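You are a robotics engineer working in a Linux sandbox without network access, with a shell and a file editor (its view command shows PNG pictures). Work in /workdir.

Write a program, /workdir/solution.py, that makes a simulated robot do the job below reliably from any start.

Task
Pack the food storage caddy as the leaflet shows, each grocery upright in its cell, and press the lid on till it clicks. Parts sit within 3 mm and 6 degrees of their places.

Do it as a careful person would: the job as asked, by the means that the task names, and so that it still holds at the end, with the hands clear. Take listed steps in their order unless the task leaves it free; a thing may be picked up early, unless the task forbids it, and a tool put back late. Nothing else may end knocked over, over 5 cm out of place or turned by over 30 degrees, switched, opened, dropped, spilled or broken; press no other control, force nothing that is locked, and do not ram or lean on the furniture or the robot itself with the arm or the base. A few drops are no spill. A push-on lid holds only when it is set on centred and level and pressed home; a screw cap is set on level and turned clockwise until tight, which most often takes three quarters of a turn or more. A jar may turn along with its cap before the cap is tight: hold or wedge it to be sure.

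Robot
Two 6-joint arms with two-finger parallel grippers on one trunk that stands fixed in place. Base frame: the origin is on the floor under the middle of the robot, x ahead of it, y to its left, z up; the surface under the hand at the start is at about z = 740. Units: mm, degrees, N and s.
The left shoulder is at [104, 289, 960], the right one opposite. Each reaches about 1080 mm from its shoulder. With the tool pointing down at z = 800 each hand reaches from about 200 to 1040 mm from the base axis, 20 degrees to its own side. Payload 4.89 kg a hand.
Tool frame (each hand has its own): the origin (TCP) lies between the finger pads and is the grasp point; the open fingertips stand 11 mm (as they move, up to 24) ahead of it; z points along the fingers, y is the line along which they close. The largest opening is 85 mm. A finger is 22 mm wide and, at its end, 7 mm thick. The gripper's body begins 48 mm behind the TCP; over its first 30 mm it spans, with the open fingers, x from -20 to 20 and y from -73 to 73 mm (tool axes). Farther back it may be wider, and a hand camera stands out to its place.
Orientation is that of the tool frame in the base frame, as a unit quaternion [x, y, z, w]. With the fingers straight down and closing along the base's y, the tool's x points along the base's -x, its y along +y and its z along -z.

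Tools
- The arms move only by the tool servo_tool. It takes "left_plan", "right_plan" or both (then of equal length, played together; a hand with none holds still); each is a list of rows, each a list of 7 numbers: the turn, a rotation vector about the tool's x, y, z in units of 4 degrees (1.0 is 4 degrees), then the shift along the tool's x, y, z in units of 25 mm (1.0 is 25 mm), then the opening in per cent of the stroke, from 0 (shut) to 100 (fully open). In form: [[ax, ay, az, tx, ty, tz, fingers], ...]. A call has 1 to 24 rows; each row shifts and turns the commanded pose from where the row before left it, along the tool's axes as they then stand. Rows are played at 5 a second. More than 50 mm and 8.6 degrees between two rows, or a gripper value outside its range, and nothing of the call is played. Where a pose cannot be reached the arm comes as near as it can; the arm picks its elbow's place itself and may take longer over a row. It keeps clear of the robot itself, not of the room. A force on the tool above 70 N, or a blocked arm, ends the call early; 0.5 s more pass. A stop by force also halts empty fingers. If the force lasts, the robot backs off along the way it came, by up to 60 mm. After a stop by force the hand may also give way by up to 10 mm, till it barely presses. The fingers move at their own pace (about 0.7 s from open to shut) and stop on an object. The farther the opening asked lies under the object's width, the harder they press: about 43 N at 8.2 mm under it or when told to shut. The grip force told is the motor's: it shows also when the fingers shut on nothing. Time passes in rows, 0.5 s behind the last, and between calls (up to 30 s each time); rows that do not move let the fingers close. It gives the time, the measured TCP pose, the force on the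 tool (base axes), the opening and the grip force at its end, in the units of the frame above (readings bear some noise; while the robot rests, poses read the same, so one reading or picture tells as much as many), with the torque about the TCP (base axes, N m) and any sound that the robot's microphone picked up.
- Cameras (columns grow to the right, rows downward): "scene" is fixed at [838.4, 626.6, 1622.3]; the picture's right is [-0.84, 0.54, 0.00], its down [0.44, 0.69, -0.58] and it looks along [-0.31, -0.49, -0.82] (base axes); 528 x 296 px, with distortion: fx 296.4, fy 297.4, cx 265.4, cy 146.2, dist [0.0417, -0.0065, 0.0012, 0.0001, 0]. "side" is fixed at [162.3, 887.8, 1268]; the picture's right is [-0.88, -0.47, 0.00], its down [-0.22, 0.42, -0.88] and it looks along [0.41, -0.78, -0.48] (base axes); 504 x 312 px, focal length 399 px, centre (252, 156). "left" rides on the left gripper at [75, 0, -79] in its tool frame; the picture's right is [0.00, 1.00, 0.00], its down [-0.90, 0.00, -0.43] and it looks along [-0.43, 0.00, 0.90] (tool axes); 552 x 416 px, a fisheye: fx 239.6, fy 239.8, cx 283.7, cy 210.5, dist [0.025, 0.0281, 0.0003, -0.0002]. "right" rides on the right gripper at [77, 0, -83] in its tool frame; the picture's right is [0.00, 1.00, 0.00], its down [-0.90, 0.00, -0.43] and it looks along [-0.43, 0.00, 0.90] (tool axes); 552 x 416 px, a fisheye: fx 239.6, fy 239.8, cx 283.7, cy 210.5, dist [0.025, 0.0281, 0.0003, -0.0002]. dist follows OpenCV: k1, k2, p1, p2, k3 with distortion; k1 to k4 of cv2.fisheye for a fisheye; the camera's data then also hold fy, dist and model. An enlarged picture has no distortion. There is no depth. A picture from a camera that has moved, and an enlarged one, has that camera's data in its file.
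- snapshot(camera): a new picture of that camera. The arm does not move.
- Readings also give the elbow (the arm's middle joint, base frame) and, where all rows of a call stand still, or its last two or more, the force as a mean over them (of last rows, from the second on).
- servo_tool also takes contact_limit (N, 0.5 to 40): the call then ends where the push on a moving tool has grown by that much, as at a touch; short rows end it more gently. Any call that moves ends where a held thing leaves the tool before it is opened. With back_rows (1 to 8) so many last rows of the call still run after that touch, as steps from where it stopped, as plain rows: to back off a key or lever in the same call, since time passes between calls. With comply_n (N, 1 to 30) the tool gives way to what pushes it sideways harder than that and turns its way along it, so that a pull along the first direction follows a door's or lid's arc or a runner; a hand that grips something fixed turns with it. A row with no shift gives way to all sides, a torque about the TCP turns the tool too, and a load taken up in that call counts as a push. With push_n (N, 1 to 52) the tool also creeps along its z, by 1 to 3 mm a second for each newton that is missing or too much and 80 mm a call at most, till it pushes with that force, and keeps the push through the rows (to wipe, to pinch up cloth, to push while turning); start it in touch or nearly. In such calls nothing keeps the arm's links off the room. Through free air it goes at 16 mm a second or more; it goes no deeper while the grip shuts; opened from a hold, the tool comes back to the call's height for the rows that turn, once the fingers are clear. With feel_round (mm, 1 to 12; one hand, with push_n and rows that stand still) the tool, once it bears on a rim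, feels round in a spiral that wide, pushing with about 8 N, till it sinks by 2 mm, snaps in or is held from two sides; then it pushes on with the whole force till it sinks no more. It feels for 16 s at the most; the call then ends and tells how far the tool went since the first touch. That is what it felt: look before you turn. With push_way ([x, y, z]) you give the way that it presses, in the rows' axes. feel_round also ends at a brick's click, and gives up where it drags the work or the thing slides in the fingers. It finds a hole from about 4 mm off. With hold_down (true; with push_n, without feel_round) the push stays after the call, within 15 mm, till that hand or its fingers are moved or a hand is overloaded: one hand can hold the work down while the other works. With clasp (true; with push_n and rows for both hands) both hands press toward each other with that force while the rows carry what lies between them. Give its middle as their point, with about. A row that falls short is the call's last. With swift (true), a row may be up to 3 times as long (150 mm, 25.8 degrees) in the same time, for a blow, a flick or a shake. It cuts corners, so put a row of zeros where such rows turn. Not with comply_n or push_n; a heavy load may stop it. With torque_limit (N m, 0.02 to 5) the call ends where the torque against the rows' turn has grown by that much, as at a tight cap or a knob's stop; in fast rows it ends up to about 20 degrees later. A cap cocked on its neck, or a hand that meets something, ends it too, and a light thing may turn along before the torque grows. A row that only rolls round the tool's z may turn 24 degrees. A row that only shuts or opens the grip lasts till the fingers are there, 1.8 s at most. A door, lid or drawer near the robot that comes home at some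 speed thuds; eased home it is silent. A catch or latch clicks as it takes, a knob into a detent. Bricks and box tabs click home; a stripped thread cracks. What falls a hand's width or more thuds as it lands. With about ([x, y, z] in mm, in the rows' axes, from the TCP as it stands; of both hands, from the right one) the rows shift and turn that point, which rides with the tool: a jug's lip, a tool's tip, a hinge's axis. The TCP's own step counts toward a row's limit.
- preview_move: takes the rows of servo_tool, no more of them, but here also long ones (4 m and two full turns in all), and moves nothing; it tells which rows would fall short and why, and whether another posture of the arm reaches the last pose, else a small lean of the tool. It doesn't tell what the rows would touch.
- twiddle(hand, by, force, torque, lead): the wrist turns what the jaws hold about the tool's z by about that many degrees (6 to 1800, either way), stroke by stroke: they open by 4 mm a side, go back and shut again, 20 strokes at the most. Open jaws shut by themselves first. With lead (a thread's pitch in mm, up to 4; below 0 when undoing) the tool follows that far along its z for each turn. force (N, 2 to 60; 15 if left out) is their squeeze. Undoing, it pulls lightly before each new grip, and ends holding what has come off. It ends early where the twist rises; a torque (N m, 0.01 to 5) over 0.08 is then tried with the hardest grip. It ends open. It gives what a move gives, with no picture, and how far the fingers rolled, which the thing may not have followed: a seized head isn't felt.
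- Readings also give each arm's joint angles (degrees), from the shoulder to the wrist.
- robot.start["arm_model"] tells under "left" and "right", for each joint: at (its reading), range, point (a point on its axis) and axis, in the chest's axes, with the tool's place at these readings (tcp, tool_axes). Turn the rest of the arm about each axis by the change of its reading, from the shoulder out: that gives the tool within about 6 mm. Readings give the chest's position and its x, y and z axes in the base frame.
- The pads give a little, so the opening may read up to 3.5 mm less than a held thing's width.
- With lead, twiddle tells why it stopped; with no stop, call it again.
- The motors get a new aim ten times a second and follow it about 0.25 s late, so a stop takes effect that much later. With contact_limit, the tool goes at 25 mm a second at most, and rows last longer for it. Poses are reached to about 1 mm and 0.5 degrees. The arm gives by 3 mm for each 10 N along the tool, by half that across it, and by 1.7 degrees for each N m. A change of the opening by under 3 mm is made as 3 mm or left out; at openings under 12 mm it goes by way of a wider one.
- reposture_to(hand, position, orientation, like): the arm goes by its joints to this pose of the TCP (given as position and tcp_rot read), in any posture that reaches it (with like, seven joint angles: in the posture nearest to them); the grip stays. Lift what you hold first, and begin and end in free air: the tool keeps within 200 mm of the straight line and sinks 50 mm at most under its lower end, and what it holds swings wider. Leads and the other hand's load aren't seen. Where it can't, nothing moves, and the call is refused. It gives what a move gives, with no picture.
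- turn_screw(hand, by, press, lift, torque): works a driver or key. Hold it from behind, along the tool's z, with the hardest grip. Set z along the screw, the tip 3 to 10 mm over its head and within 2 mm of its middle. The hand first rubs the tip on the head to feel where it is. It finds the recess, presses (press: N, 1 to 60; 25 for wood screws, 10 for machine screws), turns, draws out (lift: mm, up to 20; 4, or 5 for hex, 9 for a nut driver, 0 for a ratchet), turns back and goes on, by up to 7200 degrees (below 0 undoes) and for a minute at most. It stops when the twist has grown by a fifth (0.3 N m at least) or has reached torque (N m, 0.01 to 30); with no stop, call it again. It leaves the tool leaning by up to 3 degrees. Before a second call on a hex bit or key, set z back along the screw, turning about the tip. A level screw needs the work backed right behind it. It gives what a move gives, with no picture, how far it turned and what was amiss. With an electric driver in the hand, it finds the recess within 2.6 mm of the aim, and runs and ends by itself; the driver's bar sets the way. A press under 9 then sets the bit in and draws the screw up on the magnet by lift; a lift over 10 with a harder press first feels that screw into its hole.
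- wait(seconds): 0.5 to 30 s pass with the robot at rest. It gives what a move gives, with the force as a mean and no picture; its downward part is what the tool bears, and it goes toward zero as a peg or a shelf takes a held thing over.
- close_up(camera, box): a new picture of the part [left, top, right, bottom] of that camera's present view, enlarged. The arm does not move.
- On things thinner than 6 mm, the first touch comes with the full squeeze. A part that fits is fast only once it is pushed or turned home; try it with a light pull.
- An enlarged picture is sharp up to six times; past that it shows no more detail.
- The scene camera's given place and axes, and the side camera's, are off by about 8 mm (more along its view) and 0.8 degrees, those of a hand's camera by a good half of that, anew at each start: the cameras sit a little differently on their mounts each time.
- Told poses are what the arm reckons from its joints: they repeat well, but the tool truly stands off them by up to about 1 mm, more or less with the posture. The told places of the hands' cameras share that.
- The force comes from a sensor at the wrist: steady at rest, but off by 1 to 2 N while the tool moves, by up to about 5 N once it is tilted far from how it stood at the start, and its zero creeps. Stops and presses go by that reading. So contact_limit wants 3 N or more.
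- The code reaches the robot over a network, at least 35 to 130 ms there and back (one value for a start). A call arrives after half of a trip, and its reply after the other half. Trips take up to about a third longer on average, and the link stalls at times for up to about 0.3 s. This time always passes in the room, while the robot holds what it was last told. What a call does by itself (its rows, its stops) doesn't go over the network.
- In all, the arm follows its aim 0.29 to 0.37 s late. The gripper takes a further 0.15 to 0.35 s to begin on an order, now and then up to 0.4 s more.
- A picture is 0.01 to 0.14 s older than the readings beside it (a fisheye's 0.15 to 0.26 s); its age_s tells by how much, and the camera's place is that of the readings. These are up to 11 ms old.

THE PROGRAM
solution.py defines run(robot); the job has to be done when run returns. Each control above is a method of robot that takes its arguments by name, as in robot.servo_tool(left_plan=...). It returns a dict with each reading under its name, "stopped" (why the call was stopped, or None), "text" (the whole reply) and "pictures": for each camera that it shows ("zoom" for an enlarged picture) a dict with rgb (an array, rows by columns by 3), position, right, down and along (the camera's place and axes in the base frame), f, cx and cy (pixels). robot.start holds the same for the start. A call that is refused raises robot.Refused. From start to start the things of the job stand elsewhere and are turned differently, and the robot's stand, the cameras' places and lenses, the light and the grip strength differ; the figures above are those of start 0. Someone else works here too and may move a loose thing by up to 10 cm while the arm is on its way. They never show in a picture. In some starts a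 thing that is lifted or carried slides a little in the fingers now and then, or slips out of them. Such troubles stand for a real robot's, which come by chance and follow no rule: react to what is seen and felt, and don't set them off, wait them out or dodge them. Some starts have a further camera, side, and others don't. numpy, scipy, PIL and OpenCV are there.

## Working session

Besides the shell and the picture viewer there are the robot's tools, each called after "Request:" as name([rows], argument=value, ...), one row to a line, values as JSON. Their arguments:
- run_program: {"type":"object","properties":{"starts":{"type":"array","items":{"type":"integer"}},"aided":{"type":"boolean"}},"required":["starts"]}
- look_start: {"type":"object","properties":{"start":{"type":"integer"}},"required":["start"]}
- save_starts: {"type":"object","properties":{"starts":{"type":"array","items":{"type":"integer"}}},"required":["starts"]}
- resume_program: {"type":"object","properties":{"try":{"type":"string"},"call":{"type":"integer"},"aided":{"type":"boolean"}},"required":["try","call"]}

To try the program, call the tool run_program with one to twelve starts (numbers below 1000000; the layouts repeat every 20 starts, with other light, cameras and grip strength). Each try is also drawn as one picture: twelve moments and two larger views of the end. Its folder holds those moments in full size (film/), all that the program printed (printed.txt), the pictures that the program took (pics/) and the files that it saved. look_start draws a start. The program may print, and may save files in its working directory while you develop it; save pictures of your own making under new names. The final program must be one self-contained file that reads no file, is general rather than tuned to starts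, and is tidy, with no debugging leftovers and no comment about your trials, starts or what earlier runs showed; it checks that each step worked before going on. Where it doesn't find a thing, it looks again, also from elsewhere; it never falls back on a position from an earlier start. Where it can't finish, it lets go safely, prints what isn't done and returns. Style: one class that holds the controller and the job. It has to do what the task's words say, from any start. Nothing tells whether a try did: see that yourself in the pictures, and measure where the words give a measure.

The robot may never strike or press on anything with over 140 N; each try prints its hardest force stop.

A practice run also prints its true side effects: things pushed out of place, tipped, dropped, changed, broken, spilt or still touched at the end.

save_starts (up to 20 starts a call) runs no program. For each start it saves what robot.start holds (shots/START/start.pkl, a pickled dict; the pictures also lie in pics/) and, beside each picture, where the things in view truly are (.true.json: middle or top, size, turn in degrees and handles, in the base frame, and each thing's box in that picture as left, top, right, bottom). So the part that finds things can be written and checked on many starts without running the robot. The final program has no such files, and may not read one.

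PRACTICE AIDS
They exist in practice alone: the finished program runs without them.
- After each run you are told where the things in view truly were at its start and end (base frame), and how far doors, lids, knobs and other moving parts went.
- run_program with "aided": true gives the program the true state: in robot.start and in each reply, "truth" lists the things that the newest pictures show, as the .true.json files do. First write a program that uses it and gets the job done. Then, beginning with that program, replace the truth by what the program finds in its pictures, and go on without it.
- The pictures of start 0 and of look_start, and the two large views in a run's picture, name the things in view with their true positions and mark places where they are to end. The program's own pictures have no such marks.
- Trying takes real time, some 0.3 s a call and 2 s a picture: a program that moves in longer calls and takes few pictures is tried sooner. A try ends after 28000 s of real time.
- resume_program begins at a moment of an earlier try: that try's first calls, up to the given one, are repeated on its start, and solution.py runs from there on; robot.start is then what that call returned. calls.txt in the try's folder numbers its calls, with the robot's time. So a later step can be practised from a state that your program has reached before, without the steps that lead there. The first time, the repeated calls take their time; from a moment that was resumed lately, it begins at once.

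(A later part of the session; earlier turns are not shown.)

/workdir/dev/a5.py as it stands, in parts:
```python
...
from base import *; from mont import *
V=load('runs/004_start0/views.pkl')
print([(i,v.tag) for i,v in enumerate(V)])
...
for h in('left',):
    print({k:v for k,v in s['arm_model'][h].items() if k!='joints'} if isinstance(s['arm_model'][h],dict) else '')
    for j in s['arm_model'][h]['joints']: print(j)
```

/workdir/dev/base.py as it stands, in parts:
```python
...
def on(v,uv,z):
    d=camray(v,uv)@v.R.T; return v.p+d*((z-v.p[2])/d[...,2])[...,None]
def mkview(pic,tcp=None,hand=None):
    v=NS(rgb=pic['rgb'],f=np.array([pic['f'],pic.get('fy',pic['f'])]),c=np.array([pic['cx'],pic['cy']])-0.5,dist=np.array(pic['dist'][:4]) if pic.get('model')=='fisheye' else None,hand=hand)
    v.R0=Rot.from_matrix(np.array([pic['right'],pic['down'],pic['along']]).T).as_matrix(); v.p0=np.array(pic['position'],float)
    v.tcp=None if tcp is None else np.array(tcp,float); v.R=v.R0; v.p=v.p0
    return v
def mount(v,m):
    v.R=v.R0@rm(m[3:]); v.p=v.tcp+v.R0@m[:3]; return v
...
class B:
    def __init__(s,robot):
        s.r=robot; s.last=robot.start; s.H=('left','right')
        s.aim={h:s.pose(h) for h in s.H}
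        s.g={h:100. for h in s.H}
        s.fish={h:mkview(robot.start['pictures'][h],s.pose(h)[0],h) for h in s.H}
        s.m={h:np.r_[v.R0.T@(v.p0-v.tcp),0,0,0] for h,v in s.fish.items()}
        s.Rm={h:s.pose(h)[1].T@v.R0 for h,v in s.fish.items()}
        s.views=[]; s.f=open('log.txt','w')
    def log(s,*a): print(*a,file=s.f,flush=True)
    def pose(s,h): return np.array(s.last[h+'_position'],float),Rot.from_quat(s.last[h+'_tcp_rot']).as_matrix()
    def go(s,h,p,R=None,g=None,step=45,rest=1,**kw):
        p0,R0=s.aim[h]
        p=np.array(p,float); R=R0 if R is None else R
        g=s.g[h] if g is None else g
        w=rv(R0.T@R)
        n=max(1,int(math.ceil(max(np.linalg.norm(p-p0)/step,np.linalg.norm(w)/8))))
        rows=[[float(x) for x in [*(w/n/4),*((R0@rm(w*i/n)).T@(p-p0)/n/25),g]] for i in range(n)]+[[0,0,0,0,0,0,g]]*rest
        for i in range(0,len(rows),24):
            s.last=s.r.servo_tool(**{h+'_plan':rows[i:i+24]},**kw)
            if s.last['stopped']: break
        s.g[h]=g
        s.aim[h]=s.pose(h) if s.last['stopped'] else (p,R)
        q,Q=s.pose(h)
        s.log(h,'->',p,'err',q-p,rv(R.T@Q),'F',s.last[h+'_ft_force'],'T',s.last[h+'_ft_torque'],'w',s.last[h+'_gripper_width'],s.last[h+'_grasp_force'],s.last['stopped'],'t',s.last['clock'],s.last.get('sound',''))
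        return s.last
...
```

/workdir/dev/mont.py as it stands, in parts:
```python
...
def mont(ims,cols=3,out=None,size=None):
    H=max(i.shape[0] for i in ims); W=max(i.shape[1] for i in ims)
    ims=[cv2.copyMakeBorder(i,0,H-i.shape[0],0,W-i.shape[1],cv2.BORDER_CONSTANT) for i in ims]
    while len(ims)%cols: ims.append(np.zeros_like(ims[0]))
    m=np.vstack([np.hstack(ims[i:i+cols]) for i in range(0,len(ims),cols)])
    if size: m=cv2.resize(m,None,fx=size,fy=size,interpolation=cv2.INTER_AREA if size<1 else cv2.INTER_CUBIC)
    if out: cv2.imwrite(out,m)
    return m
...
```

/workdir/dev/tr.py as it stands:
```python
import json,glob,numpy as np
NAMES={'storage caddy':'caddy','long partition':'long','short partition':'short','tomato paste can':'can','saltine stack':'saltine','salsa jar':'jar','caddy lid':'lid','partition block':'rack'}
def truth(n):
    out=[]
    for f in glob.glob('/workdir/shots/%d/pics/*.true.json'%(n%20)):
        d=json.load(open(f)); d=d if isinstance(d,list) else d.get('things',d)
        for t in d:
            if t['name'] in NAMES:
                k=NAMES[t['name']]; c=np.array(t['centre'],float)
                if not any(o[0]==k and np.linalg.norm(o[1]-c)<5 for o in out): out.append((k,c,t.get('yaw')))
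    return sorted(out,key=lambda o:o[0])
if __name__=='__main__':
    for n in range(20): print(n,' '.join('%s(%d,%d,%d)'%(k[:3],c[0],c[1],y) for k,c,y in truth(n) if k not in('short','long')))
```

```bash
mkdir -p /workdir/dev; cd /workdir; cat > dev/main.py <<'EOF'
"""Packs the food storage caddy as its leaflet shows and presses the lid on.

Units are mm, degrees and N. A pose is a 4 x 4 matrix in the base frame. A thing's own
frame lies in the middle of its foot, with x along its length and z up.
"""
from itertools import combinations, product
from types import SimpleNamespace

import cv2
import numpy as np
from numpy.linalg import inv, norm
from scipy.optimize import least_squares
from scipy.spatial.transform import Rotation


def pose(position=(0, 0, 0), turn=(0, 0, 0)):
    matrix = np.eye(4)
    matrix[:3, :3] = Rotation.from_rotvec(turn, degrees=True).as_matrix()
    matrix[:3, 3] = position
    return matrix


def downward(position, yaw=0, lean=0):
    """A tool pose with the fingers down; a lean tips them away from the camera's side."""
    return pose(position, (0, 0, yaw)) @ pose(turn=(0, 180 - lean, 0))


def raised(matrix, by):
    return pose((0, 0, by)) @ matrix


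def placed(matrix, points):
    return np.asarray(points, float) @ matrix[:3, :3].T + matrix[:3, 3]


def turn_of(matrix):
    return Rotation.from_matrix(matrix[:3, :3]).as_rotvec(degrees=True)


def yaw_of(matrix):
    return np.degrees(np.arctan2(-matrix[0, 1], matrix[1, 1]))


def wrapped(angle, period=360):
    return (angle + period / 2) % period - period / 2


def apart(first, second):
    return norm(first[:2, 3] - second[:2, 3])


def box(xs, ys, zs):
    return np.array(list(product(xs, ys, zs)), float)


def rounded(half_x, half_y, radius, *heights):
    """Points round a rectangle with rounded corners, at each of the heights."""
    angles = np.radians(np.arange(0, 360, 7.5 if radius > 10 else 22.5) + 3.75)
    way = np.c_[np.cos(angles), np.sin(angles)]
    rim = way * radius + np.sign(way) * (half_x - radius, half_y - radius)
    return np.vstack([np.c_[rim, np.full(len(rim), z)] for z in heights])


def top_edges(*spans):
    """The upper faces of a partition: its tab and, on both sides, the spans of its body."""
    sides = [box(np.multiply(span, side), (-1.5, 1.5), [50]) for span in spans for side in (1, -1)]
    return [box((-13, 13), (-1.5, 1.5), [70])] + sides


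SIDE = {"left": 1, "right": -1}
TABLE = 740.0
CARRY = 125.0           # height of a carried thing's foot over the table
FLOOR = 3.0             # thickness of the caddy's floor
STROKE = 85.3

# An outline is found where its tint (weights of red, green and blue, each relative to the
# table's) falls by about its contrast from the inside to the outside.
GREEN = ((-1, 1, 0), 0.2)
BLUE = ((0, -1, 1), 0.2)
RED = ((1, -1, 0), 0.15)
CREAM = ((1, 0, 0), 0.3)
FROSTED = ((0.5, -0.7, 0.5), 0.06)
CLEAR = ((0.5, -1, 0.5), 0.05)

# marks: how a thing is told from afar, as (colour, height, half length, half width or None
#   for a disc, weight of that patch, weight against the same colour round it).
# outlines: convex point sets with their tints, by which it is measured from near.
# period: the turn after which it is the same again; 0 for a round thing.
# depth: how far below its top the fingertips take it; gape: their opening on the way there.
KINDS = {
    "caddy": SimpleNamespace(
        period=180, height=60, base=0, body=rounded(102, 68.5, 4, 0, 60),
        marks=[("other", 3, 100, 66, 0.5, 0.5), ("other", 58, 100, 66, 0.5, 0.5),
               ("grey", 3, 100, 66, 0.3, 0), ("blue", 68, 30, 30, -2, 0)],
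        outlines=[(rounded(102, 68.5, 4, 59), FROSTED), (rounded(102, 68.5, 4, 1, 59), FROSTED)]),
    "long partition": SimpleNamespace(
        period=180, height=70, base=5, body=box((-97.5, 97.5), (-1.5, 1.5), (0, 50)),
        width=3, depth=15, gape=20, free=14,
        marks=[("blue", 45, 95, 2, 1, 1), ("wood", 17, 95, 20, 0.5, 0)],
        outlines=[(face, BLUE) for face in top_edges((18, 29), (38, 97.5))]),
    "short partition": SimpleNamespace(
        period=180, height=70, base=5, body=box((-64, 64), (-1.5, 1.5), (0, 50)),
        width=3, depth=15, gape=20, free=14,
        marks=[("green", 45, 62, 2, 1, 1), ("wood", 17, 95, 20, 1, 0)],
        outlines=[(face, GREEN) for face in top_edges((18, 64))]),
    "saltine stack": SimpleNamespace(
        period=90, height=86, base=0, body=rounded(24.5, 24.5, 3, 0, 86),
        width=48.5, depth=24, gape=70, free=58,
        marks=[("cream", 86, 22, 22, 0.6, 0), ("cream", 40, 22, 22, 0.4, 0),
               ("other", 86, 22, 22, 0, 0.7), ("red", 35, 26, None, -2, 0)],
        outlines=[(rounded(24.3, 24.3, 3, 84.5), CREAM)]),
    "can": SimpleNamespace(
        period=0, height=86, base=0, body=rounded(26, 26, 26, 0, 86),
        width=52, depth=24, gape=72, free=62,
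        marks=[("grey", 86, 23, None, 0.7, 0.7), ("red", 35, 26, None, 2, 0)],
        outlines=[(rounded(26, 26, 26, 1, 85), RED)]),
    "jar": SimpleNamespace(
        period=0, height=80, base=0, body=rounded(26, 26, 26, 0, 80),
        width=49, depth=18, gape=70, free=59,
        marks=[("green", 80, 22, None, 1, 1)],
        outlines=[(rounded(24.5, 24.5, 24.5, 79.5), GREEN)]),
    "lid": SimpleNamespace(
        period=180, height=74, base=0, body=rounded(106, 72.5, 4, 0, 52),
        width=13, depth=18, gape=40, free=35,
        marks=[("blue", 68, 31, 5, 0.7, 0.7), ("grey", 45, 95, 62, 0.4, 0)],
        outlines=[(np.r_[rounded(34, 6.5, 3, 53, 71), rounded(32, 4.5, 2, 74)], BLUE),
                  (np.r_[rounded(106, 72.5, 1, 0, 12), rounded(102, 68.5, 4, 51)], CLEAR)]),
}

# The leaflet, in the caddy's frame (its label is on the -y wall): each part's foot, and the
# yaw of the hand that sets it there clear of the partitions' tabs.
LEAFLET = [
    ("long partition", (0, 0, FLOOR), 0),
    ("short partition", (-33.5, 0, FLOOR), 90),
    ("short partition", (33.5, 0, FLOOR), 90),
    ("saltine stack", (0, -33.5, FLOOR), 90),
    ("saltine stack", (0, 33.5, FLOOR), 90),
    ("can", (-67, -33.5, FLOOR), 45),
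    ("can", (-67, 33.5, FLOOR), -45),
    ("jar", (67, -33.5, FLOOR), -45),
    ("jar", (67, 33.5, FLOOR), 45),
    ("lid", (0, 0, 50), 0),
]

# How far a fit may take a thing from its guess: along and about its own x, y and z.
STANDING = np.array([10, 10, 1.5, 0.1, 0.1, 6])
LEANING = np.array([8, 8, 1.5, 4, 0.5, 4])
HELD = np.array([4, 1, 6, 0.5, 4, 1])


class CaddyPacker:
    def __init__(self, robot):
        self.robot = robot
        self.reading = robot.start
        self.aim = {hand: self.tool(hand) for hand in SIDE}
        self.opening = dict.fromkeys(SIDE, STROKE)
        self.hand = None
        self.held = None
        self.things = []
        self.caddy = None
        self.lens, self.bracket, self.mount, self.table_colour = {}, {}, {}, {}
        for hand in SIDE:
            picture = robot.start["pictures"][hand]
            self.lens[hand] = self.view_of(picture, hand)
            told = self.lens[hand].told
            self.bracket[hand] = inv(self.tool(hand)) @ told
            self.mount[hand] = pose(placed(inv(told), picture["position"]))

    # ---------------------------------------------------------------- moving

    def tool(self, hand):
        turn = Rotation.from_quat(self.reading[hand + "_tcp_rot"]).as_rotvec(degrees=True)
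        return pose(self.reading[hand + "_position"], turn)

    def spare_reach(self, hand, tool):
        """How much farther the arm could stretch at this tool pose."""
        model = self.robot.start["arm_model"][hand]
        shoulder = np.add(self.reading["chest position"], model["point"][0])
        wrist = tool[:3, 3] - 242 * tool[:3, 2] - shoulder
        link = np.cross(tool[:3, 2], np.cross((0, 0, 1), wrist))
        return 817 - norm(wrist - 100 * link / norm(link))

    def move(self, goal, opening=None, step=45, rest=0, **options):
        """Takes the working hand straight to a pose; tells why it stopped short, if it did."""
        hand, start = self.hand, self.aim[self.hand]
        if opening is not None:
            self.opening[hand] = opening
        fingers = float(np.clip(100 * self.opening[hand] / STROKE, 0, 100))
        shift, turn = goal[:3, 3] - start[:3, 3], turn_of(inv(start) @ goal)
        count = max(1, int(np.ceil(max(norm(shift) / step, norm(turn) / 8))))
        rows = []
        for i in range(count):
            axes = (start @ pose(turn=turn * i / count))[:3, :3]
            rows.append([*(turn / count / 4).tolist(), *(shift @ axes / count / 25).tolist(), fingers])
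        rows += [[0, 0, 0, 0, 0, 0, fingers]] * rest
        for i in range(0, len(rows), 24):
            self.reading = self.robot.servo_tool(**{hand + "_plan": rows[i:i + 24]}, **options)
            stopped = self.reading["stopped"]
            if not stopped and "out of reach" in self.reading["text"]:
                stopped = "out of reach"
            if stopped:
                break
        error = inv(goal) @ self.tool(hand)
        astray = stopped or norm(error[:3, 3]) > 2.5 or norm(turn_of(error)) > 0.8
        self.aim[hand] = self.tool(hand) if astray else goal
        return stopped

    def go(self, goal, **options):
        """A move through free air, which has to get there."""
        stopped = self.move(goal, **options)
        if stopped:
            raise RuntimeError(f"the {self.hand} hand was stopped: {stopped}")

    def settle(self, goal):
        """Goes to a pose and takes out the servo's remaining error."""
        self.go(goal, rest=1)
        for _ in range(3):
            error = inv(self.tool(self.hand)) @ goal
            if norm(error[:2, 3]) < 0.35 and norm(turn_of(error)) < 0.2:
                break
            self.go(self.aim[self.hand] @ pose(0.7 * error[:3, 3], 0.7 * turn_of(error)), rest=1)

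    def travel(self, goal, **options):
        """Goes to a pose over the tops of all things, and the wrist by way of its middle."""
        level = TABLE + CARRY + (self.held.grip[2, 3] if self.held else 45)
        start = self.aim[self.hand]
        if start[2, 3] < level - 5 and apart(start, goal) > 15:
            start = raised(start, level - start[2, 3])
            self.move(start)
        over = raised(goal, max(0, level - goal[2, 3]))
        if abs(yaw_of(start) - yaw_of(goal)) > 150:
            self.go(downward((start[:3, 3] + over[:3, 3]) / 2, (yaw_of(start) + yaw_of(goal)) / 2))
        if goal[2, 3] < level - 5 and apart(start, goal) > 15:
            self.go(over)
        self.go(goal, **options)

    def park(self):
        self.travel(downward((450, 560 * SIDE[self.hand], 1100)), opening=STROKE)

    def use(self, hand):
        """Makes this the working hand; the other one waits at its own side."""
        if hand != self.hand:
            if self.hand:
                self.park()
            self.hand = hand

    # ---------------------------------------------------------------- cameras

    def view_of(self, picture, hand):
        told = np.eye(4)
        axes = np.transpose([picture["right"], picture["down"], picture["along"]])
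        told[:3, :3] = Rotation.from_matrix(axes).as_matrix()
        told[:3, 3] = self.reading[hand + "_position"]
        return SimpleNamespace(
            hand=hand, told=told, rgb=picture["rgb"], gap=self.reading[hand + "_gripper_width"],
            held=self.held, focal=np.array([picture["f"], picture.get("fy", picture["f"])]),
            centre=np.array([picture["cx"], picture["cy"]]) - 0.5,
            bend=picture["dist"][:4] if picture.get("model") == "fisheye" else None)

    def eye(self, view):
        return view.told @ self.mount[view.hand]

    @staticmethod
    def bent(lens, angle):
        return angle * np.polyval([*lens.bend[::-1], 1], angle ** 2)

    def pixels(self, lens, points):
        """Where points, given in a camera's own frame, lie in its picture."""
        if lens.bend is None:
            scale = 1 / np.maximum(points[..., 2], 1e-3)
        else:
            aside = np.hypot(points[..., 0], points[..., 1]) + 1e-9
            scale = self.bent(lens, np.arctan2(aside, points[..., 2])) / aside
        return points[..., :2] * scale[..., None] * lens.focal + lens.centre

    def rays(self, lens, pixels):
        """The directions, in a fisheye camera's own frame, that its pixels look along."""
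        flat = (np.asarray(pixels, float) - lens.centre) / lens.focal
        aside = norm(flat, axis=-1, keepdims=True) + 1e-9
        angles = np.linspace(0, 1.6, 2000)
        angle = np.interp(aside, self.bent(lens, angles), angles)
        return np.concatenate([flat / aside * np.sin(angle), np.cos(angle)], -1)

    def project(self, view, points):
        return self.pixels(view, placed(inv(self.eye(view)), points))

    @staticmethod
    def sample(image, pixels, mode=cv2.INTER_LINEAR):
        pixels = np.atleast_3d(pixels) if pixels.ndim == 3 else pixels[None]
        return cv2.remap(image, pixels.astype(np.float32), None, mode)

    def snapshot(self):
        return self.view_of(self.robot.snapshot(camera=self.hand)["pictures"][self.hand], self.hand)

    def close_up(self, points):
        """An enlarged picture that takes in these points."""
        hand, lens = self.hand, self.lens[self.hand]
        seen = placed(inv(self.tool(hand) @ self.bracket[hand] @ self.mount[hand]), points)
        flat = np.clip(seen[:, :2] / np.maximum(seen[:, 2:], 1), (-1.3, -0.9), (1.3, 0.75))
        middle, half = (flat.max(0) + flat.min(0)) / 2, np.ptp(flat, axis=0).max() / 2 + 0.08
        wanted = np.r_[middle - half, middle + half]

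        def miss(edges):
            corners = self.rays(lens, list(product(edges[::2], edges[1::2])))
            corners = corners[:, :2] / corners[:, 2:]
            return np.r_[corners.min(0), corners.max(0)] - wanted

        edges = least_squares(miss, self.pixels(lens, np.c_[wanted.reshape(2, 2), (1, 1)]).ravel()).x
        edges = np.clip(np.round(edges), 0, lens.rgb.shape[1::-1] * 2).astype(int).tolist()
        return self.view_of(self.robot.close_up(camera=hand, box=edges)["pictures"]["zoom"], hand)

    def unhidden(self, view, blocks=()):
        """The pixels that are not covered by the gripper or by these convex point sets."""
        mask = np.ones(view.rgb.shape[:2], np.uint8)
        if view.bend is not None:
            mask = cv2.circle(mask * 0, view.centre.astype(int).tolist(), 275, 1, -1)
        half = view.gap / 2
        tip = np.interp(view.gap, (0, 50, 70, STROKE), (25, 22.5, 18, 13))
        finger = box((-12.5, 12.5), (half - 1, half + 13), (-22, tip))
        links = np.r_[box((-18, 18), (half + 1, half + 22), [-15]), box((-20, 20), (12, half + 32), [-42])]
        parts = [finger, links, finger * (1, -1, 1), links * (1, -1, 1), box((-300, 20), (-150, 150), [-42])]
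        tool = view.told @ inv(self.bracket[view.hand])
        for points in [placed(tool, part) for part in parts] + list(blocks):
            hull = cv2.convexHull(np.clip(self.project(view, points), -2e4, 2e4).astype(np.int32))
            cv2.fillConvexPoly(mask, hull, 0)
        if view.bend is not None:
            mask[int(self.project(view, placed(tool, (20, 0, -42)))[1]):] = 0
        return mask.astype(np.float32)

    def aim_camera(self, target, distance, yaw, lean):
        """The tool pose at which the camera has a point in the clear part of its picture."""
        eye = downward((0, 0, 0), yaw, lean) @ self.bracket[self.hand] @ self.mount[self.hand]
        return downward(target - placed(eye, np.multiply((0, -0.17, 0.98), distance)), yaw, lean)

    def look_from(self, tool):
        """A whole picture from this pose, or from the nearest one that the arm reaches."""
        inward = np.array([60, 420 * SIDE[self.hand], 0]) - tool[:3, 3] * (1, 1, 0)
        while self.spare_reach(self.hand, tool) < 15:
            tool = pose(10 * inward / norm(inward)) @ tool
        self.travel(tool, rest=2)
        return self.snapshot()

    def survey(self, hand):
        """Pictures of this hand's half of the table, from many sides."""
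        self.use(hand)
        side = SIDE[hand]
        poses = [self.aim_camera((645, 190 * side, TABLE), distance, yaw, lean)
                 for distance, yaw, lean in [(420, 0, 0), (330, -70, 0), (290, -35, -15), (330, 0, -25),
                                             (290, 35, -15), (330, 70, 0), (330, 0, 20)]]
        poses += [downward((x, y * side, 1060), yaw * side, -5)
                  for x, y, yaw in [(470, 0, 0), (760, 40, 60), (810, 200, 0), (790, 340, -70), (480, 350, -30)]]
        return [self.look_from(tool) for tool in poses]

    def calibrate(self, views):
        """Finds how a hand's camera truly sits: rays to the same speck have to meet."""
        hand = views[0].hand
        sift = cv2.SIFT_create(2000, contrastThreshold=0.015, enable_precise_upscale=True)
        specks = []
        for view in views:
            points, codes = sift.detectAndCompute(cv2.cvtColor(view.rgb, cv2.COLOR_RGB2GRAY), None)
            small = np.array([point.size < 12 for point in points])
            specks.append((self.rays(view, [point.pt for point in points])[small],
                           np.sqrt(codes / codes.sum(1, keepdims=True))[small]))
        pairs = [((specks[i][0][best.queryIdx], specks[j][0][best.trainIdx]), (i, j))
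                 for i, j in combinations(range(len(views)), 2)
                 for best, second in cv2.BFMatcher().knnMatch(specks[i][1], specks[j][1], k=2)
                 if best.distance < 0.75 * second.distance]
        rays, which = map(np.array, zip(*pairs))
        told = np.array([view.told for view in views])

        def meeting(change):
            eyes = (told @ self.mount[hand] @ pose(change[:3], change[3:]))[which]
            first, second = np.einsum("nkij,nkj->kni", eyes[..., :3, :3], rays)
            base = eyes[:, 1, :3, 3] - eyes[:, 0, :3, 3]
            normal, across = np.cross(first, second), np.cross(base, second)
            miss = 400 * (base * normal).sum(1) / np.hypot(norm(np.cross(base, first), axis=1), norm(across, axis=1))
            distance = (across * normal).sum(1) / ((normal ** 2).sum(1) + 1e-12)
            return miss, distance, eyes[:, 0, 2, 3] + first[:, 2] * distance

        change = np.zeros(6)
        miss, distance, height = meeting(change)
        sound = (abs(miss) < 20) & (abs(distance - 425) < 275) & (abs(height - TABLE - 110) < 150)
        rays, which = rays[sound], which[sound]
        for scale in (4, 1, 0.4):
            change = least_squares(lambda trial: meeting(trial)[0], change, loss="cauchy", f_scale=scale).x
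        if (abs(meeting(change)[0]) < 1.5).sum() < 100:
            raise RuntimeError(f"the {hand} camera could not be calibrated")
        self.mount[hand] = self.mount[hand] @ pose(change[:3], change[3:])

    # ---------------------------------------------------------------- finding things from afar

    def colours(self, view):
        """Sorts the pixels of a whole picture by their colour against the table's."""
        if not hasattr(view, "colours"):
            tool = view.told @ inv(self.bracket[view.hand])
            load = [placed(tool @ inv(view.held.grip), view.held.kind.body)] if view.held else []
            view.clear = self.unhidden(view, load)
            logs = np.log(cv2.GaussianBlur(view.rgb.astype(np.float32), (0, 0), 0.6) + 6)
            spots = self.project(view, box(range(300, 900, 10), range(-450, 400, 10), [TABLE]))
            table = self.sample(logs, spots)[0][self.sample(view.clear, spots)[0] > 0.99]
            split = np.array([[1, 0, 0], [-1, -1, 1], [0, 1, 0]])
            usual = np.median(table, 0)
            for _ in range(4):
                off = norm((table - usual) @ split * (1, 1, 0.3), axis=1)
                usual = np.median(table[off <= np.percentile(off, 45)], 0)
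            view.table = np.exp(usual) - 6
            red, blue, light = np.moveaxis((logs - usual) @ split, -1, 0)
            view.colours = {
                "green": (red < -0.27) & (blue < -0.15),
                "blue": (blue > 0.35) & (red < 0.3),
                "red": (red > 0.75) & (blue > -0.6),
                "yellow": (red > 0.15) & (red < 0.7) & (blue < 0),
                "wood": (red > 0.22) & (red < 0.7) & (blue < -0.03) & (blue > -0.5),
                "grey": (red > 0.05) & (red < 0.3) & (blue > 0.06) & (blue < 0.3) & (light > -0.6),
                "cream": ((red > 0.11) & (red < 0.32) & (blue > -0.14) & (blue < 0.2) & (light > -0.4)
                          & ((red - blue > 0.09) | (light > 0.2))),
                "other": np.hypot(red, blue) > 0.085}
        return view.colours

    def share(self, views, colour, points):
        """For each point, the share of the pictures in which it has this colour."""
        found = seen = 0
        for view in views:
            mask = self.colours(view)[colour].astype(np.float32)
            pixels = self.project(view, points)
            weight = self.sample(view.clear, pixels) * 400 ** 2 / ((points - self.eye(view)[:3, 3]) ** 2).sum(-1)
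            found, seen = found + weight * self.sample(mask, pixels), seen + weight
        return (found / np.maximum(seen, 0.5)).astype(np.float32)

    def candidates(self, name, views, middle=(630, -20), half=(370, 520)):
        """Poses in an area at which the pictures seem to show such a thing, best first."""
        kind, cell = KINDS[name], 3.0
        xs, ys = np.meshgrid(*[np.arange(m - h, m + h, cell) for m, h in zip(middle, half)], indexing="ij")
        layers = [self.share(views, colour, np.dstack([xs, ys, np.full(xs.shape, TABLE + height)])) ** 2
                  for colour, height, *_ in kind.marks]

        def outside(x, y, yaw, half_x, half_y):
            if half_y is None:
                return np.hypot(x, y) - half_x
            turned = (x + 1j * y) * np.exp(-1j * np.radians(yaw))
            return np.maximum(abs(turned.real) - half_x, abs(turned.imag) - half_y)

        best, best_yaw = np.full(xs.shape, -1.0), np.zeros(xs.shape)
        for yaw in range(0, max(kind.period, 1), 3):
            score = 0
            for layer, (_, _, half_x, half_y, weight, against) in zip(layers, kind.marks):
                size = int((np.hypot(half_x, half_y or 0) + 24) / cell)
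                gap = outside(*np.mgrid[-size:size + 1, -size:size + 1] * cell, yaw, half_x, half_y)
                patch, border = np.clip(0.5 - gap / cell, 0, 1), (gap > 6) & (gap < 16)
                score = score + cv2.filter2D(layer, -1, weight * patch / patch.sum() - against * border / border.sum())
            best_yaw[score > best] = yaw
            best = np.maximum(best, score)
        found = []
        while best.max() > 0.2 and len(found) < 6:
            at = np.unravel_index(best.argmax(), best.shape)
            found.append(pose((xs[at], ys[at], TABLE + kind.base), (0, 0, best_yaw[at])))
            best[outside(xs - xs[at], ys - ys[at], best_yaw[at], *kind.body.max(0)[:2]) < 22] = -1
        return found

    # ---------------------------------------------------------------- measuring things from near

    def edge_points(self, view, kind, at, clear):
        """Points along a thing's outlines: pixel, outward normal, and how each moves with the pose."""
        nudges = [at @ pose(*np.split(nudge, 2)) for nudge in np.eye(6) * 0.1]
        for corners, tint in kind.outlines:
            flat = self.project(view, placed(at, corners))
            order = cv2.convexHull(flat.astype(np.float32), returnPoints=False)[:, 0]
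            ring = np.r_[order, order[0]]
            along = np.r_[0, np.cumsum(norm(np.diff(corners[ring], axis=0), axis=1))]
            marks = np.arange(0.5, along[-1], 1.0)
            points = np.transpose([np.interp(marks, along, axis) for axis in corners[ring].T])
            normals = np.diff(flat[ring], axis=0)[np.searchsorted(along, marks) - 1, ::-1] * (1, -1)
            normals /= norm(normals, axis=1, keepdims=True) + 1e-9
            pixels = self.project(view, placed(at, points))
            slopes = np.stack([self.project(view, placed(nudged, points)) - pixels for nudged in nudges], -1) * 10
            keep = self.sample(clear, pixels)[0] > 0.99
            if keep.any():
                yield tint, pixels[keep], normals[keep], slopes[keep]

    def fit(self, view, kind, guess, spread, blocks=()):
        """Lays a thing's outlines on the edges in a picture: its pose, and how much of them is there."""
        clear = self.unhidden(view, blocks)
        scale = view.focal[0] / placed(inv(self.eye(view)) @ guess, (0, 0, kind.height))[2]
        relative = view.rgb / self.table_colour[view.hand]

        def falls(blur):
            images = {}
            for tint in {tint for _, tint in kind.outlines}:
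                shade = cv2.GaussianBlur((relative @ tint[0]).astype(np.float32), (0, 0), blur)
                images[tint] = np.dstack(np.gradient(shade)[::-1]) * np.float32(-2.5 * blur / tint[1])
            return images

        trials = np.random.default_rng(0).uniform(-1, 1, (6000, 6)) * spread
        trials[:2000] *= np.linspace(0, 1, 2000)[:, None]
        scores, images = np.zeros(len(trials)), falls(0.9 * scale)
        for tint, pixels, normals, slopes in self.edge_points(view, kind, guess, clear):
            moved = pixels[::2] + np.einsum("nij,tj->tni", slopes[::2], trials, optimize=True)
            scores += np.clip((self.sample(images[tint], moved) * normals[::2]).sum(-1), 0, 1).sum(1)
        change = trials[scores.argmax()]

        support, images = 0.0, falls(max(1.2, 0.25 * scale))
        for window in (2.0, 1.4, 1.0, 0.7, 0.5, 0.5):
            at = guess @ pose(change[:3], change[3:])
            offsets = np.linspace(-2.5, 2.5, 51) * window
            rows, misses, strengths = [], [], []
            for tint, pixels, normals, slopes in self.edge_points(view, kind, at, clear):
                lines = pixels[:, None] + normals[:, None] * offsets[:, None] * scale
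                fall = (self.sample(images[tint], lines) * normals[:, None]).sum(-1)
                peaks = np.zeros_like(fall)
                peaks[:, 1:-1] = fall[:, 1:-1] * (fall[:, 1:-1] >= np.maximum(fall[:, :-2], fall[:, 2:]))
                best = (np.clip(peaks, 0, 1.5) * np.exp(-0.5 * (offsets / window) ** 2)).argmax(1)
                rows.append(np.einsum("ni,nij->nj", normals, slopes) / scale)
                misses.append(offsets[best])
                strengths.append(np.clip(peaks[np.arange(len(best)), best], 0, 1))
            if sum(map(len, rows)) < 30:
                return guess, 0.0
            rows, misses, strengths = map(np.concatenate, (rows, misses, strengths))
            weights = strengths ** 2 / (1 + (misses / window) ** 2) ** 2
            prior = (2.0 / spread) ** 2
            change = change + np.linalg.solve(rows.T * weights @ rows + np.diag(prior),
                                              rows.T @ (weights * misses) - prior * change)
            support = np.mean((strengths > 0.4) & (abs(misses) < 0.7))
        return guess @ pose(change[:3], change[3:]), support
EOF
cat > dev/t1.py <<'EOF'
import sys,time; sys.path.insert(0,'dev')
from main import *
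import base,pickle
from mont import mont
from tr import truth
np.set_printoptions(suppress=True,precision=2,linewidth=200)
def packer(n):
    return CaddyPacker(SimpleNamespace(start=pickle.load(open('shots/%d/start.pkl'%n,'rb'))))
def conv(P,v,gap=85.):
    told=np.eye(4); told[:3,:3]=v.R0; told[:3,3]=v.tcp
    eye=np.eye(4); eye[:3,:3]=v.R; eye[:3,3]=v.p; P.mount[v.hand]=inv(told)@eye
    return SimpleNamespace(hand=v.hand,told=told,rgb=v.rgb,gap=gap,held=None,focal=v.f,centre=v.c,bend=None if v.dist is None else list(v.dist))
def draw(P,v,kind,at,txt='',blocks=()):
    im=np.ascontiguousarray(v.rgb[...,::-1]); cl=P.unhidden(v,blocks); im[cl<.5]=im[cl<.5]//2+np.uint8([0,0,50])
    for t,px,n,s in P.edge_points(v,kind,at,cl):
        for q in px[::2]: im[min(int(round(q[1])),551),min(int(round(q[0])),551)]=(255,0,255)
    cv2.putText(im,txt,(4,16),0,0.55,(0,255,255),1); return im
if __name__=='__main__':
    P=packer(0); V=[conv(P,v) for v in base.load('runs/004_start0/views.pkl')]
    for v in V[:8]: P.colours(v)
    P.table_colour['left']=np.median([v.table for v in V[:8]],0); print(P.table_colour)
    T=truth(0); ims=[]
    rng=np.random.default_rng(1)
    for i,name,k in[(8,'caddy',0),(9,'caddy',0),(18,'long partition',0),(18,'short partition',0),(21,'long partition',0),(21,'short partition',0),(21,'short partition',1),(23,'lid',0),(24,'lid',0),(27,'can',0),(28,'can',0),(29,'saltine stack',0),(30,'saltine stack',0),(31,'jar',0),(32,'jar',0)]:
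        v=V[i]; kind=KINDS[name]
        tt=[(c,y) for kk,c,y in T if kk==name.split()[0]]
        if name!='short partition': tt.sort(key=lambda t:norm(P.project(v,t[0]+[0,0,40])-276))
        c,y=tt[k]; G=pose((c[0],c[1],TABLE+kind.base),(0,0,y)); sp=LEANING if 'part' in name else STANDING
        out=[]
        for rep in range(3):
            t=time.time(); at,s=P.fit(v,kind,G@pose((*rng.uniform(-6,6,2),0),(0,0,rng.uniform(-3,3))),sp); e=inv(G)@at
            out.append('%s %s %.2f'%(e[:3,3],turn_of(e),s))
        print(i,name,' | '.join(out),'%.2fs'%(time.time()-t)); ims.append(draw(P,v,kind,at,name))
    mont(ims[:12],4,'v/a.png',0.9)
EOF
python dev/t1.py
```

```text
{'left': array([113.9 , 144.01, 128.68], dtype=float32)}
8 caddy [ 0.3  0.3 -1.2] [-0.01  0.    0.29] 1.00 | [ 0.3  0.3 -1.2] [-0.01  0.    0.29] 1.00 | [ 0.3  0.3 -1.2] [-0.01  0.    0.29] 1.00 0.31s
9 caddy [ 0.43 -0.25 -1.25] [0.   0.02 0.26] 1.00 | [ 0.43 -0.25 -1.25] [0.   0.02 0.26] 1.00 | [ 0.43 -0.25 -1.25] [0.   0.02 0.26] 1.00 0.33s
18 long partition [ 0.07 -1.68 -0.17] [-2.62  0.   -0.13] 0.97 | [ 0.14 -1.64 -0.21] [-2.58 -0.03 -0.13] 0.97 | [ 0.28 -1.6  -0.23] [-2.54 -0.01 -0.13] 0.97 0.14s
18 short partition [ 0.18 -1.94 -0.09] [-2.62 -0.05 -0.12] 0.97 | [ 0.21 -1.94 -0.09] [-2.61 -0.02 -0.12] 0.97 | [ 0.33 -1.84 -0.1 ] [-2.52 -0.07 -0.12] 0.97 0.09s
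21 long partition [ 0.21 -2.03 -0.15] [-2.7   0.   -0.17] 0.95 | [ 0.24 -2.02 -0.15] [-2.7  -0.04 -0.17] 0.95 | [ 0.34 -2.07 -0.11] [-2.74 -0.06 -0.18] 0.95 0.09s
21 short partition [ 0.43 -2.28 -0.13] [-2.62 -0.04 -0.1 ] 0.92 | [ 0.32 -2.23 -0.19] [-2.57 -0.02 -0.11] 0.92 | [ 0.53 -2.34 -0.08] [-2.68 -0.06 -0.1 ] 0.92 0.09s
21 short partition [ 0.12 -1.95 -0.19] [-2.96 -0.06 -0.2 ] 0.93 | [ 0.22 -1.72 -0.08] [-2.75 -0.03 -0.23] 0.93 | [ 0.09 -1.96 -0.18] [-2.97 -0.03 -0.21] 0.94 0.09s
23 lid [ 1.02 -0.23 -5.51] [-0.    0.   -0.43] 0.93 | [ 1.02 -0.24 -5.52] [ 0.    0.   -0.41] 0.93 | [ 1.02 -0.25 -5.52] [-0.    0.   -0.42] 0.93 0.22s
24 lid [ 6.13  0.09 -5.08] [-0.   -0.01 -0.49] 0.72 | [ 2.24  0.18 -5.25] [-0.    0.   -0.37] 0.87 | [ 6.13  0.09 -5.07] [-0.   -0.01 -0.48] 0.72 0.28s
27 can [-0.21  0.06  1.3 ] [ 0.   0.  -1.9] 1.00 | [-0.2   0.05  1.29] [-0.   -0.    1.94] 1.00 | [-0.21  0.05  1.3 ] [-0.    0.   -1.22] 1.00 0.08s
28 can [ 0.17 -1.5   0.92] [-0.  -0.   0.7] 0.67 | [ 0.24 -1.46  0.95] [-0.    0.   -0.47] 0.67 | [ 0.19 -1.41  1.01] [-0.    0.   -1.51] 0.67 0.10s
29 saltine stack [-0.51 -0.07 -0.66] [ 0.   -0.    0.34] 0.97 | [-0.51 -0.07 -0.66] [ 0.   -0.    0.38] 0.97 | [-0.51 -0.07 -0.66] [0.   0.   0.31] 0.97 0.08s
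30 saltine stack [-1.87 -2.57  0.09] [ 0.01 -0.    0.3 ] 0.83 | [-1.87 -2.6   0.12] [0.01 0.   0.58] 0.80 | [-1.9  -2.66  0.14] [ 0.01 -0.    0.35] 0.83 0.07s
31 jar [-1.46 -0.18 -0.65] [ 0.   0.  -0.3] 1.00 | [-1.45 -0.17 -0.68] [0.   0.   1.44] 1.00 | [-1.46 -0.18 -0.67] [-0.   0.  -0.8] 1.00 0.07s
32 jar [-1.52 -1.11 -0.32] [ 0.    0.   -1.32] 0.88 | [-1.41 -1.01 -0.41] [0.  0.  0.4] 0.87 | [-1.09 -0.65 -0.65] [ 0.   -0.    1.73] 0.88 0.06s
```

View /workdir/v/a.png

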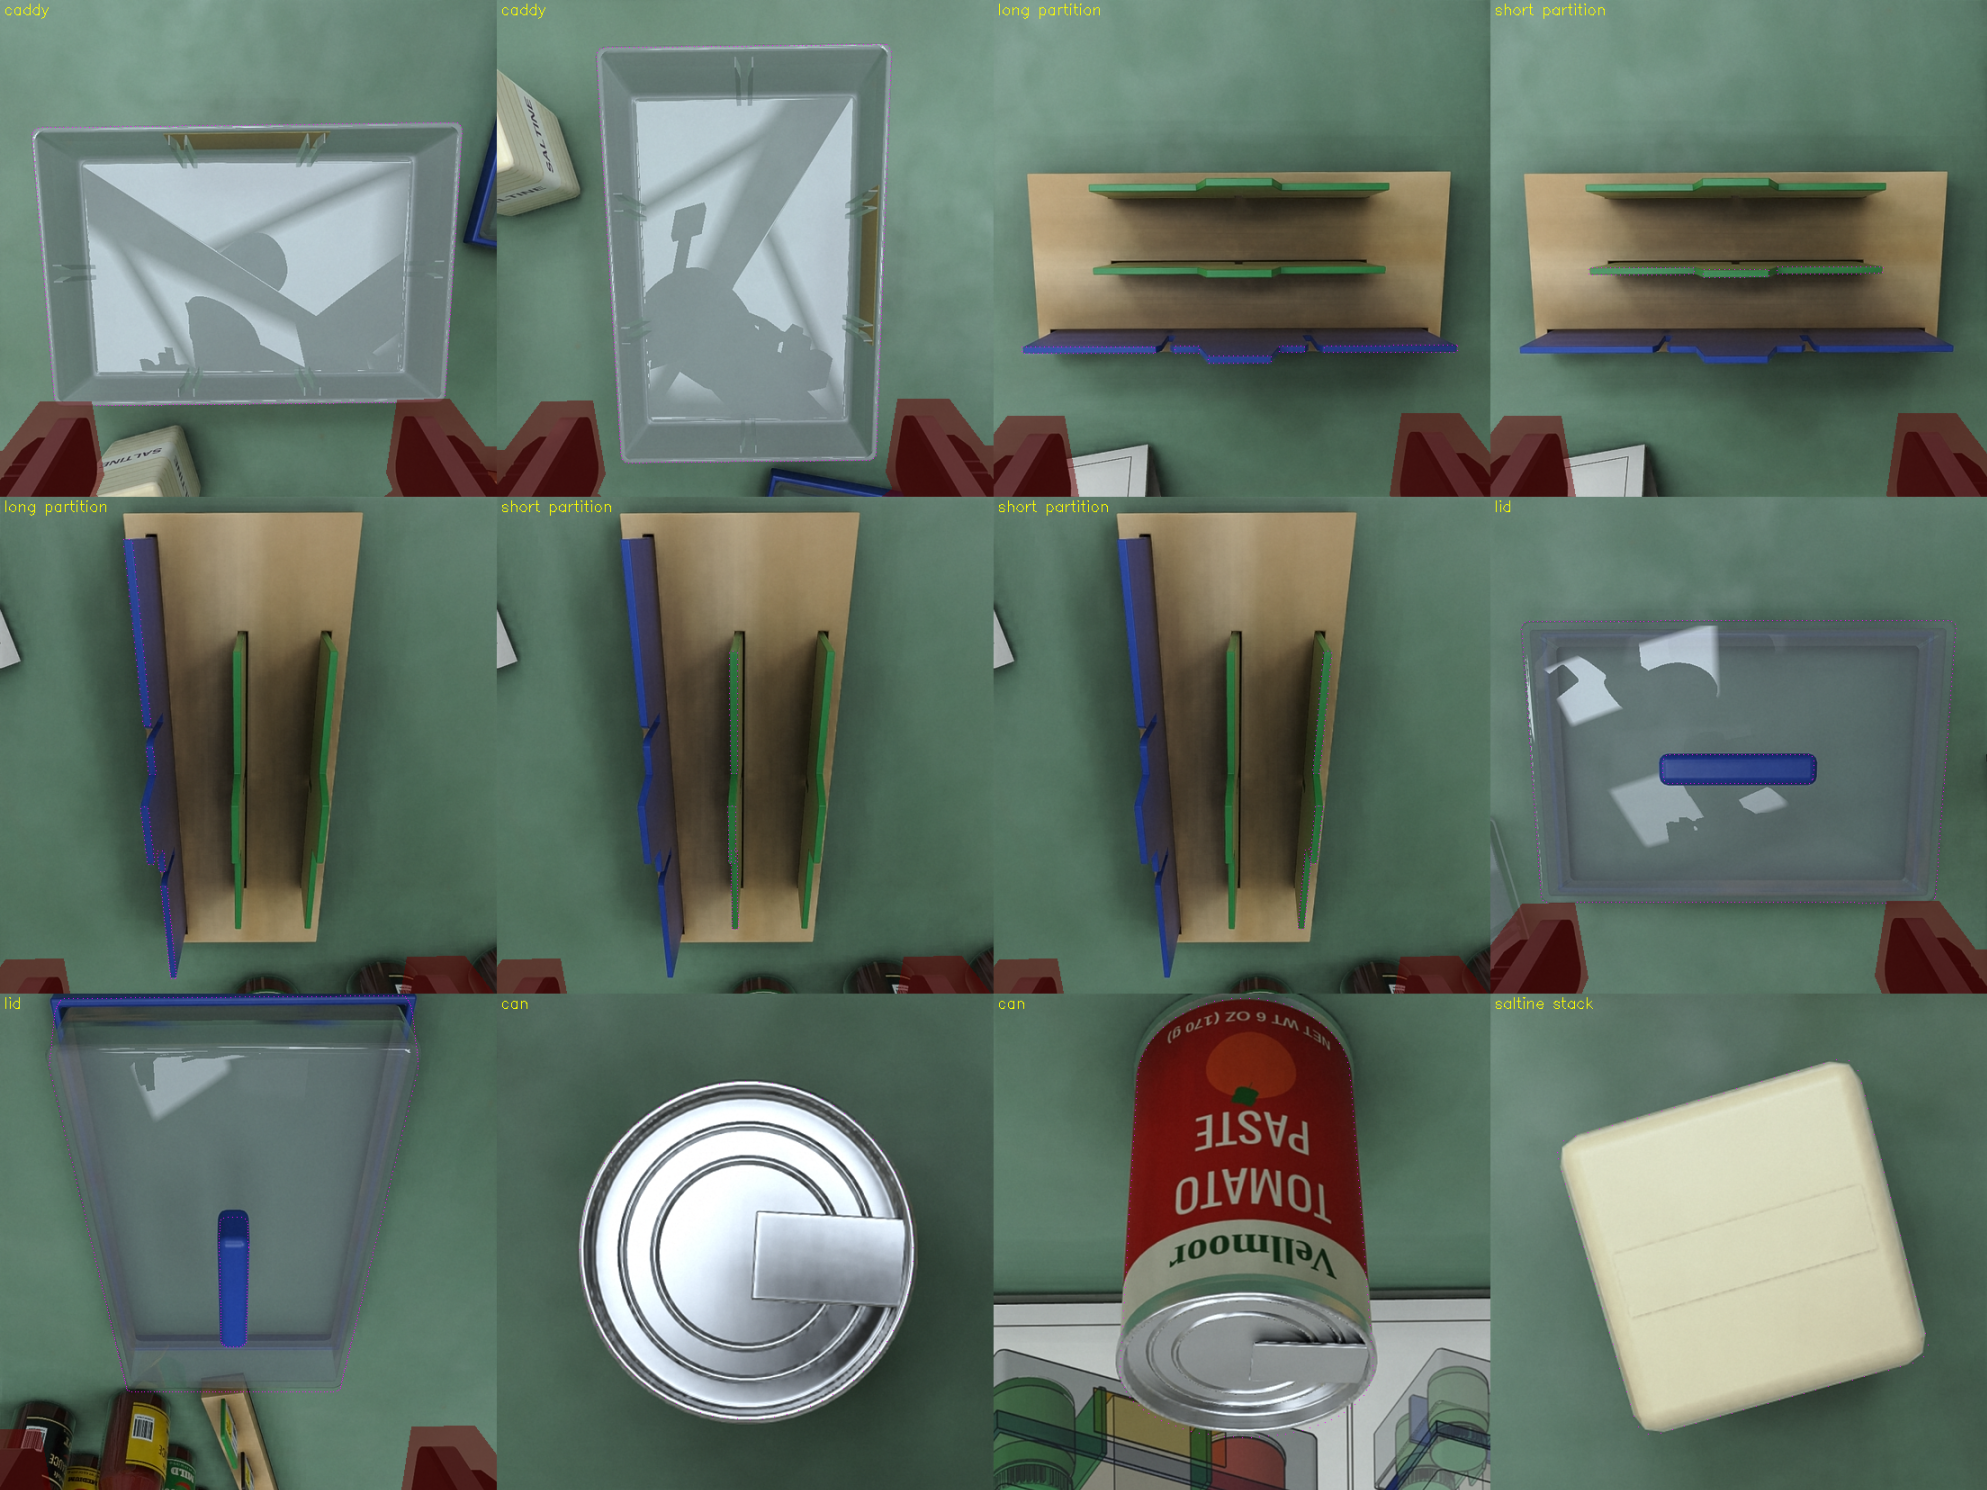

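```bash
cd /workdir; cat > dev/t2.py <<'EOF'
from t1 import *
from scipy.optimize import minimize
P=packer(0); V=[conv(P,v) for v in base.load('runs/004_start0/views.pkl')]
for v in V[:8]: P.colours(v)
P.table_colour['left']=np.median([v.table for v in V[:8]],0)
T=truth(0)
def score(vs,outl,at,blur):
    tot=0
    for v in vs:
        k=SimpleNamespace(outlines=outl)
        for t,px,n,s in P.edge_points(v,k,at,v.cl):
            key=(t,blur)
            if key not in v.c:
                sh=cv2.GaussianBlur((v.rgb/P.table_colour['left']@t[0]).astype(np.float32),(0,0),blur); v.c[key]=np.dstack(np.gradient(sh)[::-1])*np.float32(-2.5*blur/t[1])
            tot+=np.tanh((P.sample(v.c[key],px)[0]*n).sum(-1)/2).mean()
    return tot
def opt(name,ids,x0,model,which=None):
    vs=[V[i] for i in ids]
    for v in vs: v.cl=P.unhidden(v); v.c={}
    tt=[(c,y) for kk,c,y in T if kk==name]; tt.sort(key=lambda t:norm(P.project(vs[0],t[0]+[0,0,40])-276)); c,y=tt[0]
    G=pose((c[0],c[1],TABLE),(0,0,y)); x=np.r_[0,0,0,x0].astype(float)
    for blur in(6,3,1.5):
        r=minimize(lambda x:-score(vs,model(*x[3:]),G@pose((x[0],x[1],0),(0,0,x[2])),blur),x,method='Nelder-Mead',options=dict(initial_simplex=np.vstack([x,x+np.eye(len(x))*blur/5]),maxfev=500,xatol=.02,fatol=1e-3)); x=r.x
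    print(name,ids,x,-r.fun/len(ids))
opt('lid',[23,24,25],[34,6.5,52,74],lambda a,b,z0,z1:[(np.r_[rounded(a,b,3,z0,z1-3),rounded(a-2,b-2,2,z1)],BLUE)])
opt('lid',[23,24,26],[102,68.5,50,106,72.5,12],lambda a,b,z,c,d,h:[(np.r_[rounded(c,d,1,0,h),rounded(a,b,4,z)],CLEAR)])
opt('caddy',[8,9,10,11,12,13,14,15,16,17],[102,68.5,59],lambda a,b,z:[(rounded(a,b,4,z),FROSTED)])
opt('saltine',[29,30],[24.3,84.5],lambda a,z:[(rounded(a,a,3,z),CREAM)])
opt('saltine',[29,30],[24.3,84.5],lambda a,z:[(rounded(a,a,3,z,2),((1,-1,0),0.1))])
opt('can',[27,28],[26,85,4],lambda a,z,z0:[(rounded(a,a,a,z,z0),RED)])
opt('jar',[31,32],[24.5,79.5],lambda a,z:[(rounded(a,a,a,z),GREEN)])
mont([V[i].rgb[...,::-1] for i in (24,25,26,30)],2,'v/a.png',1.3)
EOF
cd /workdir; PYTHONPATH=dev python dev/t2.py
```

```text
Traceback (most recent call last):
  File "/workdir/dev/t2.py", line 1, in <module>
    from t1 import *
  File "/workdir/dev/t1.py", line 2, in <module>
    from main import *
  File "/workdir/dev/main.py", line 9, in <module>
    import cv2
ModuleNotFoundError: No module named 'cv2'
```

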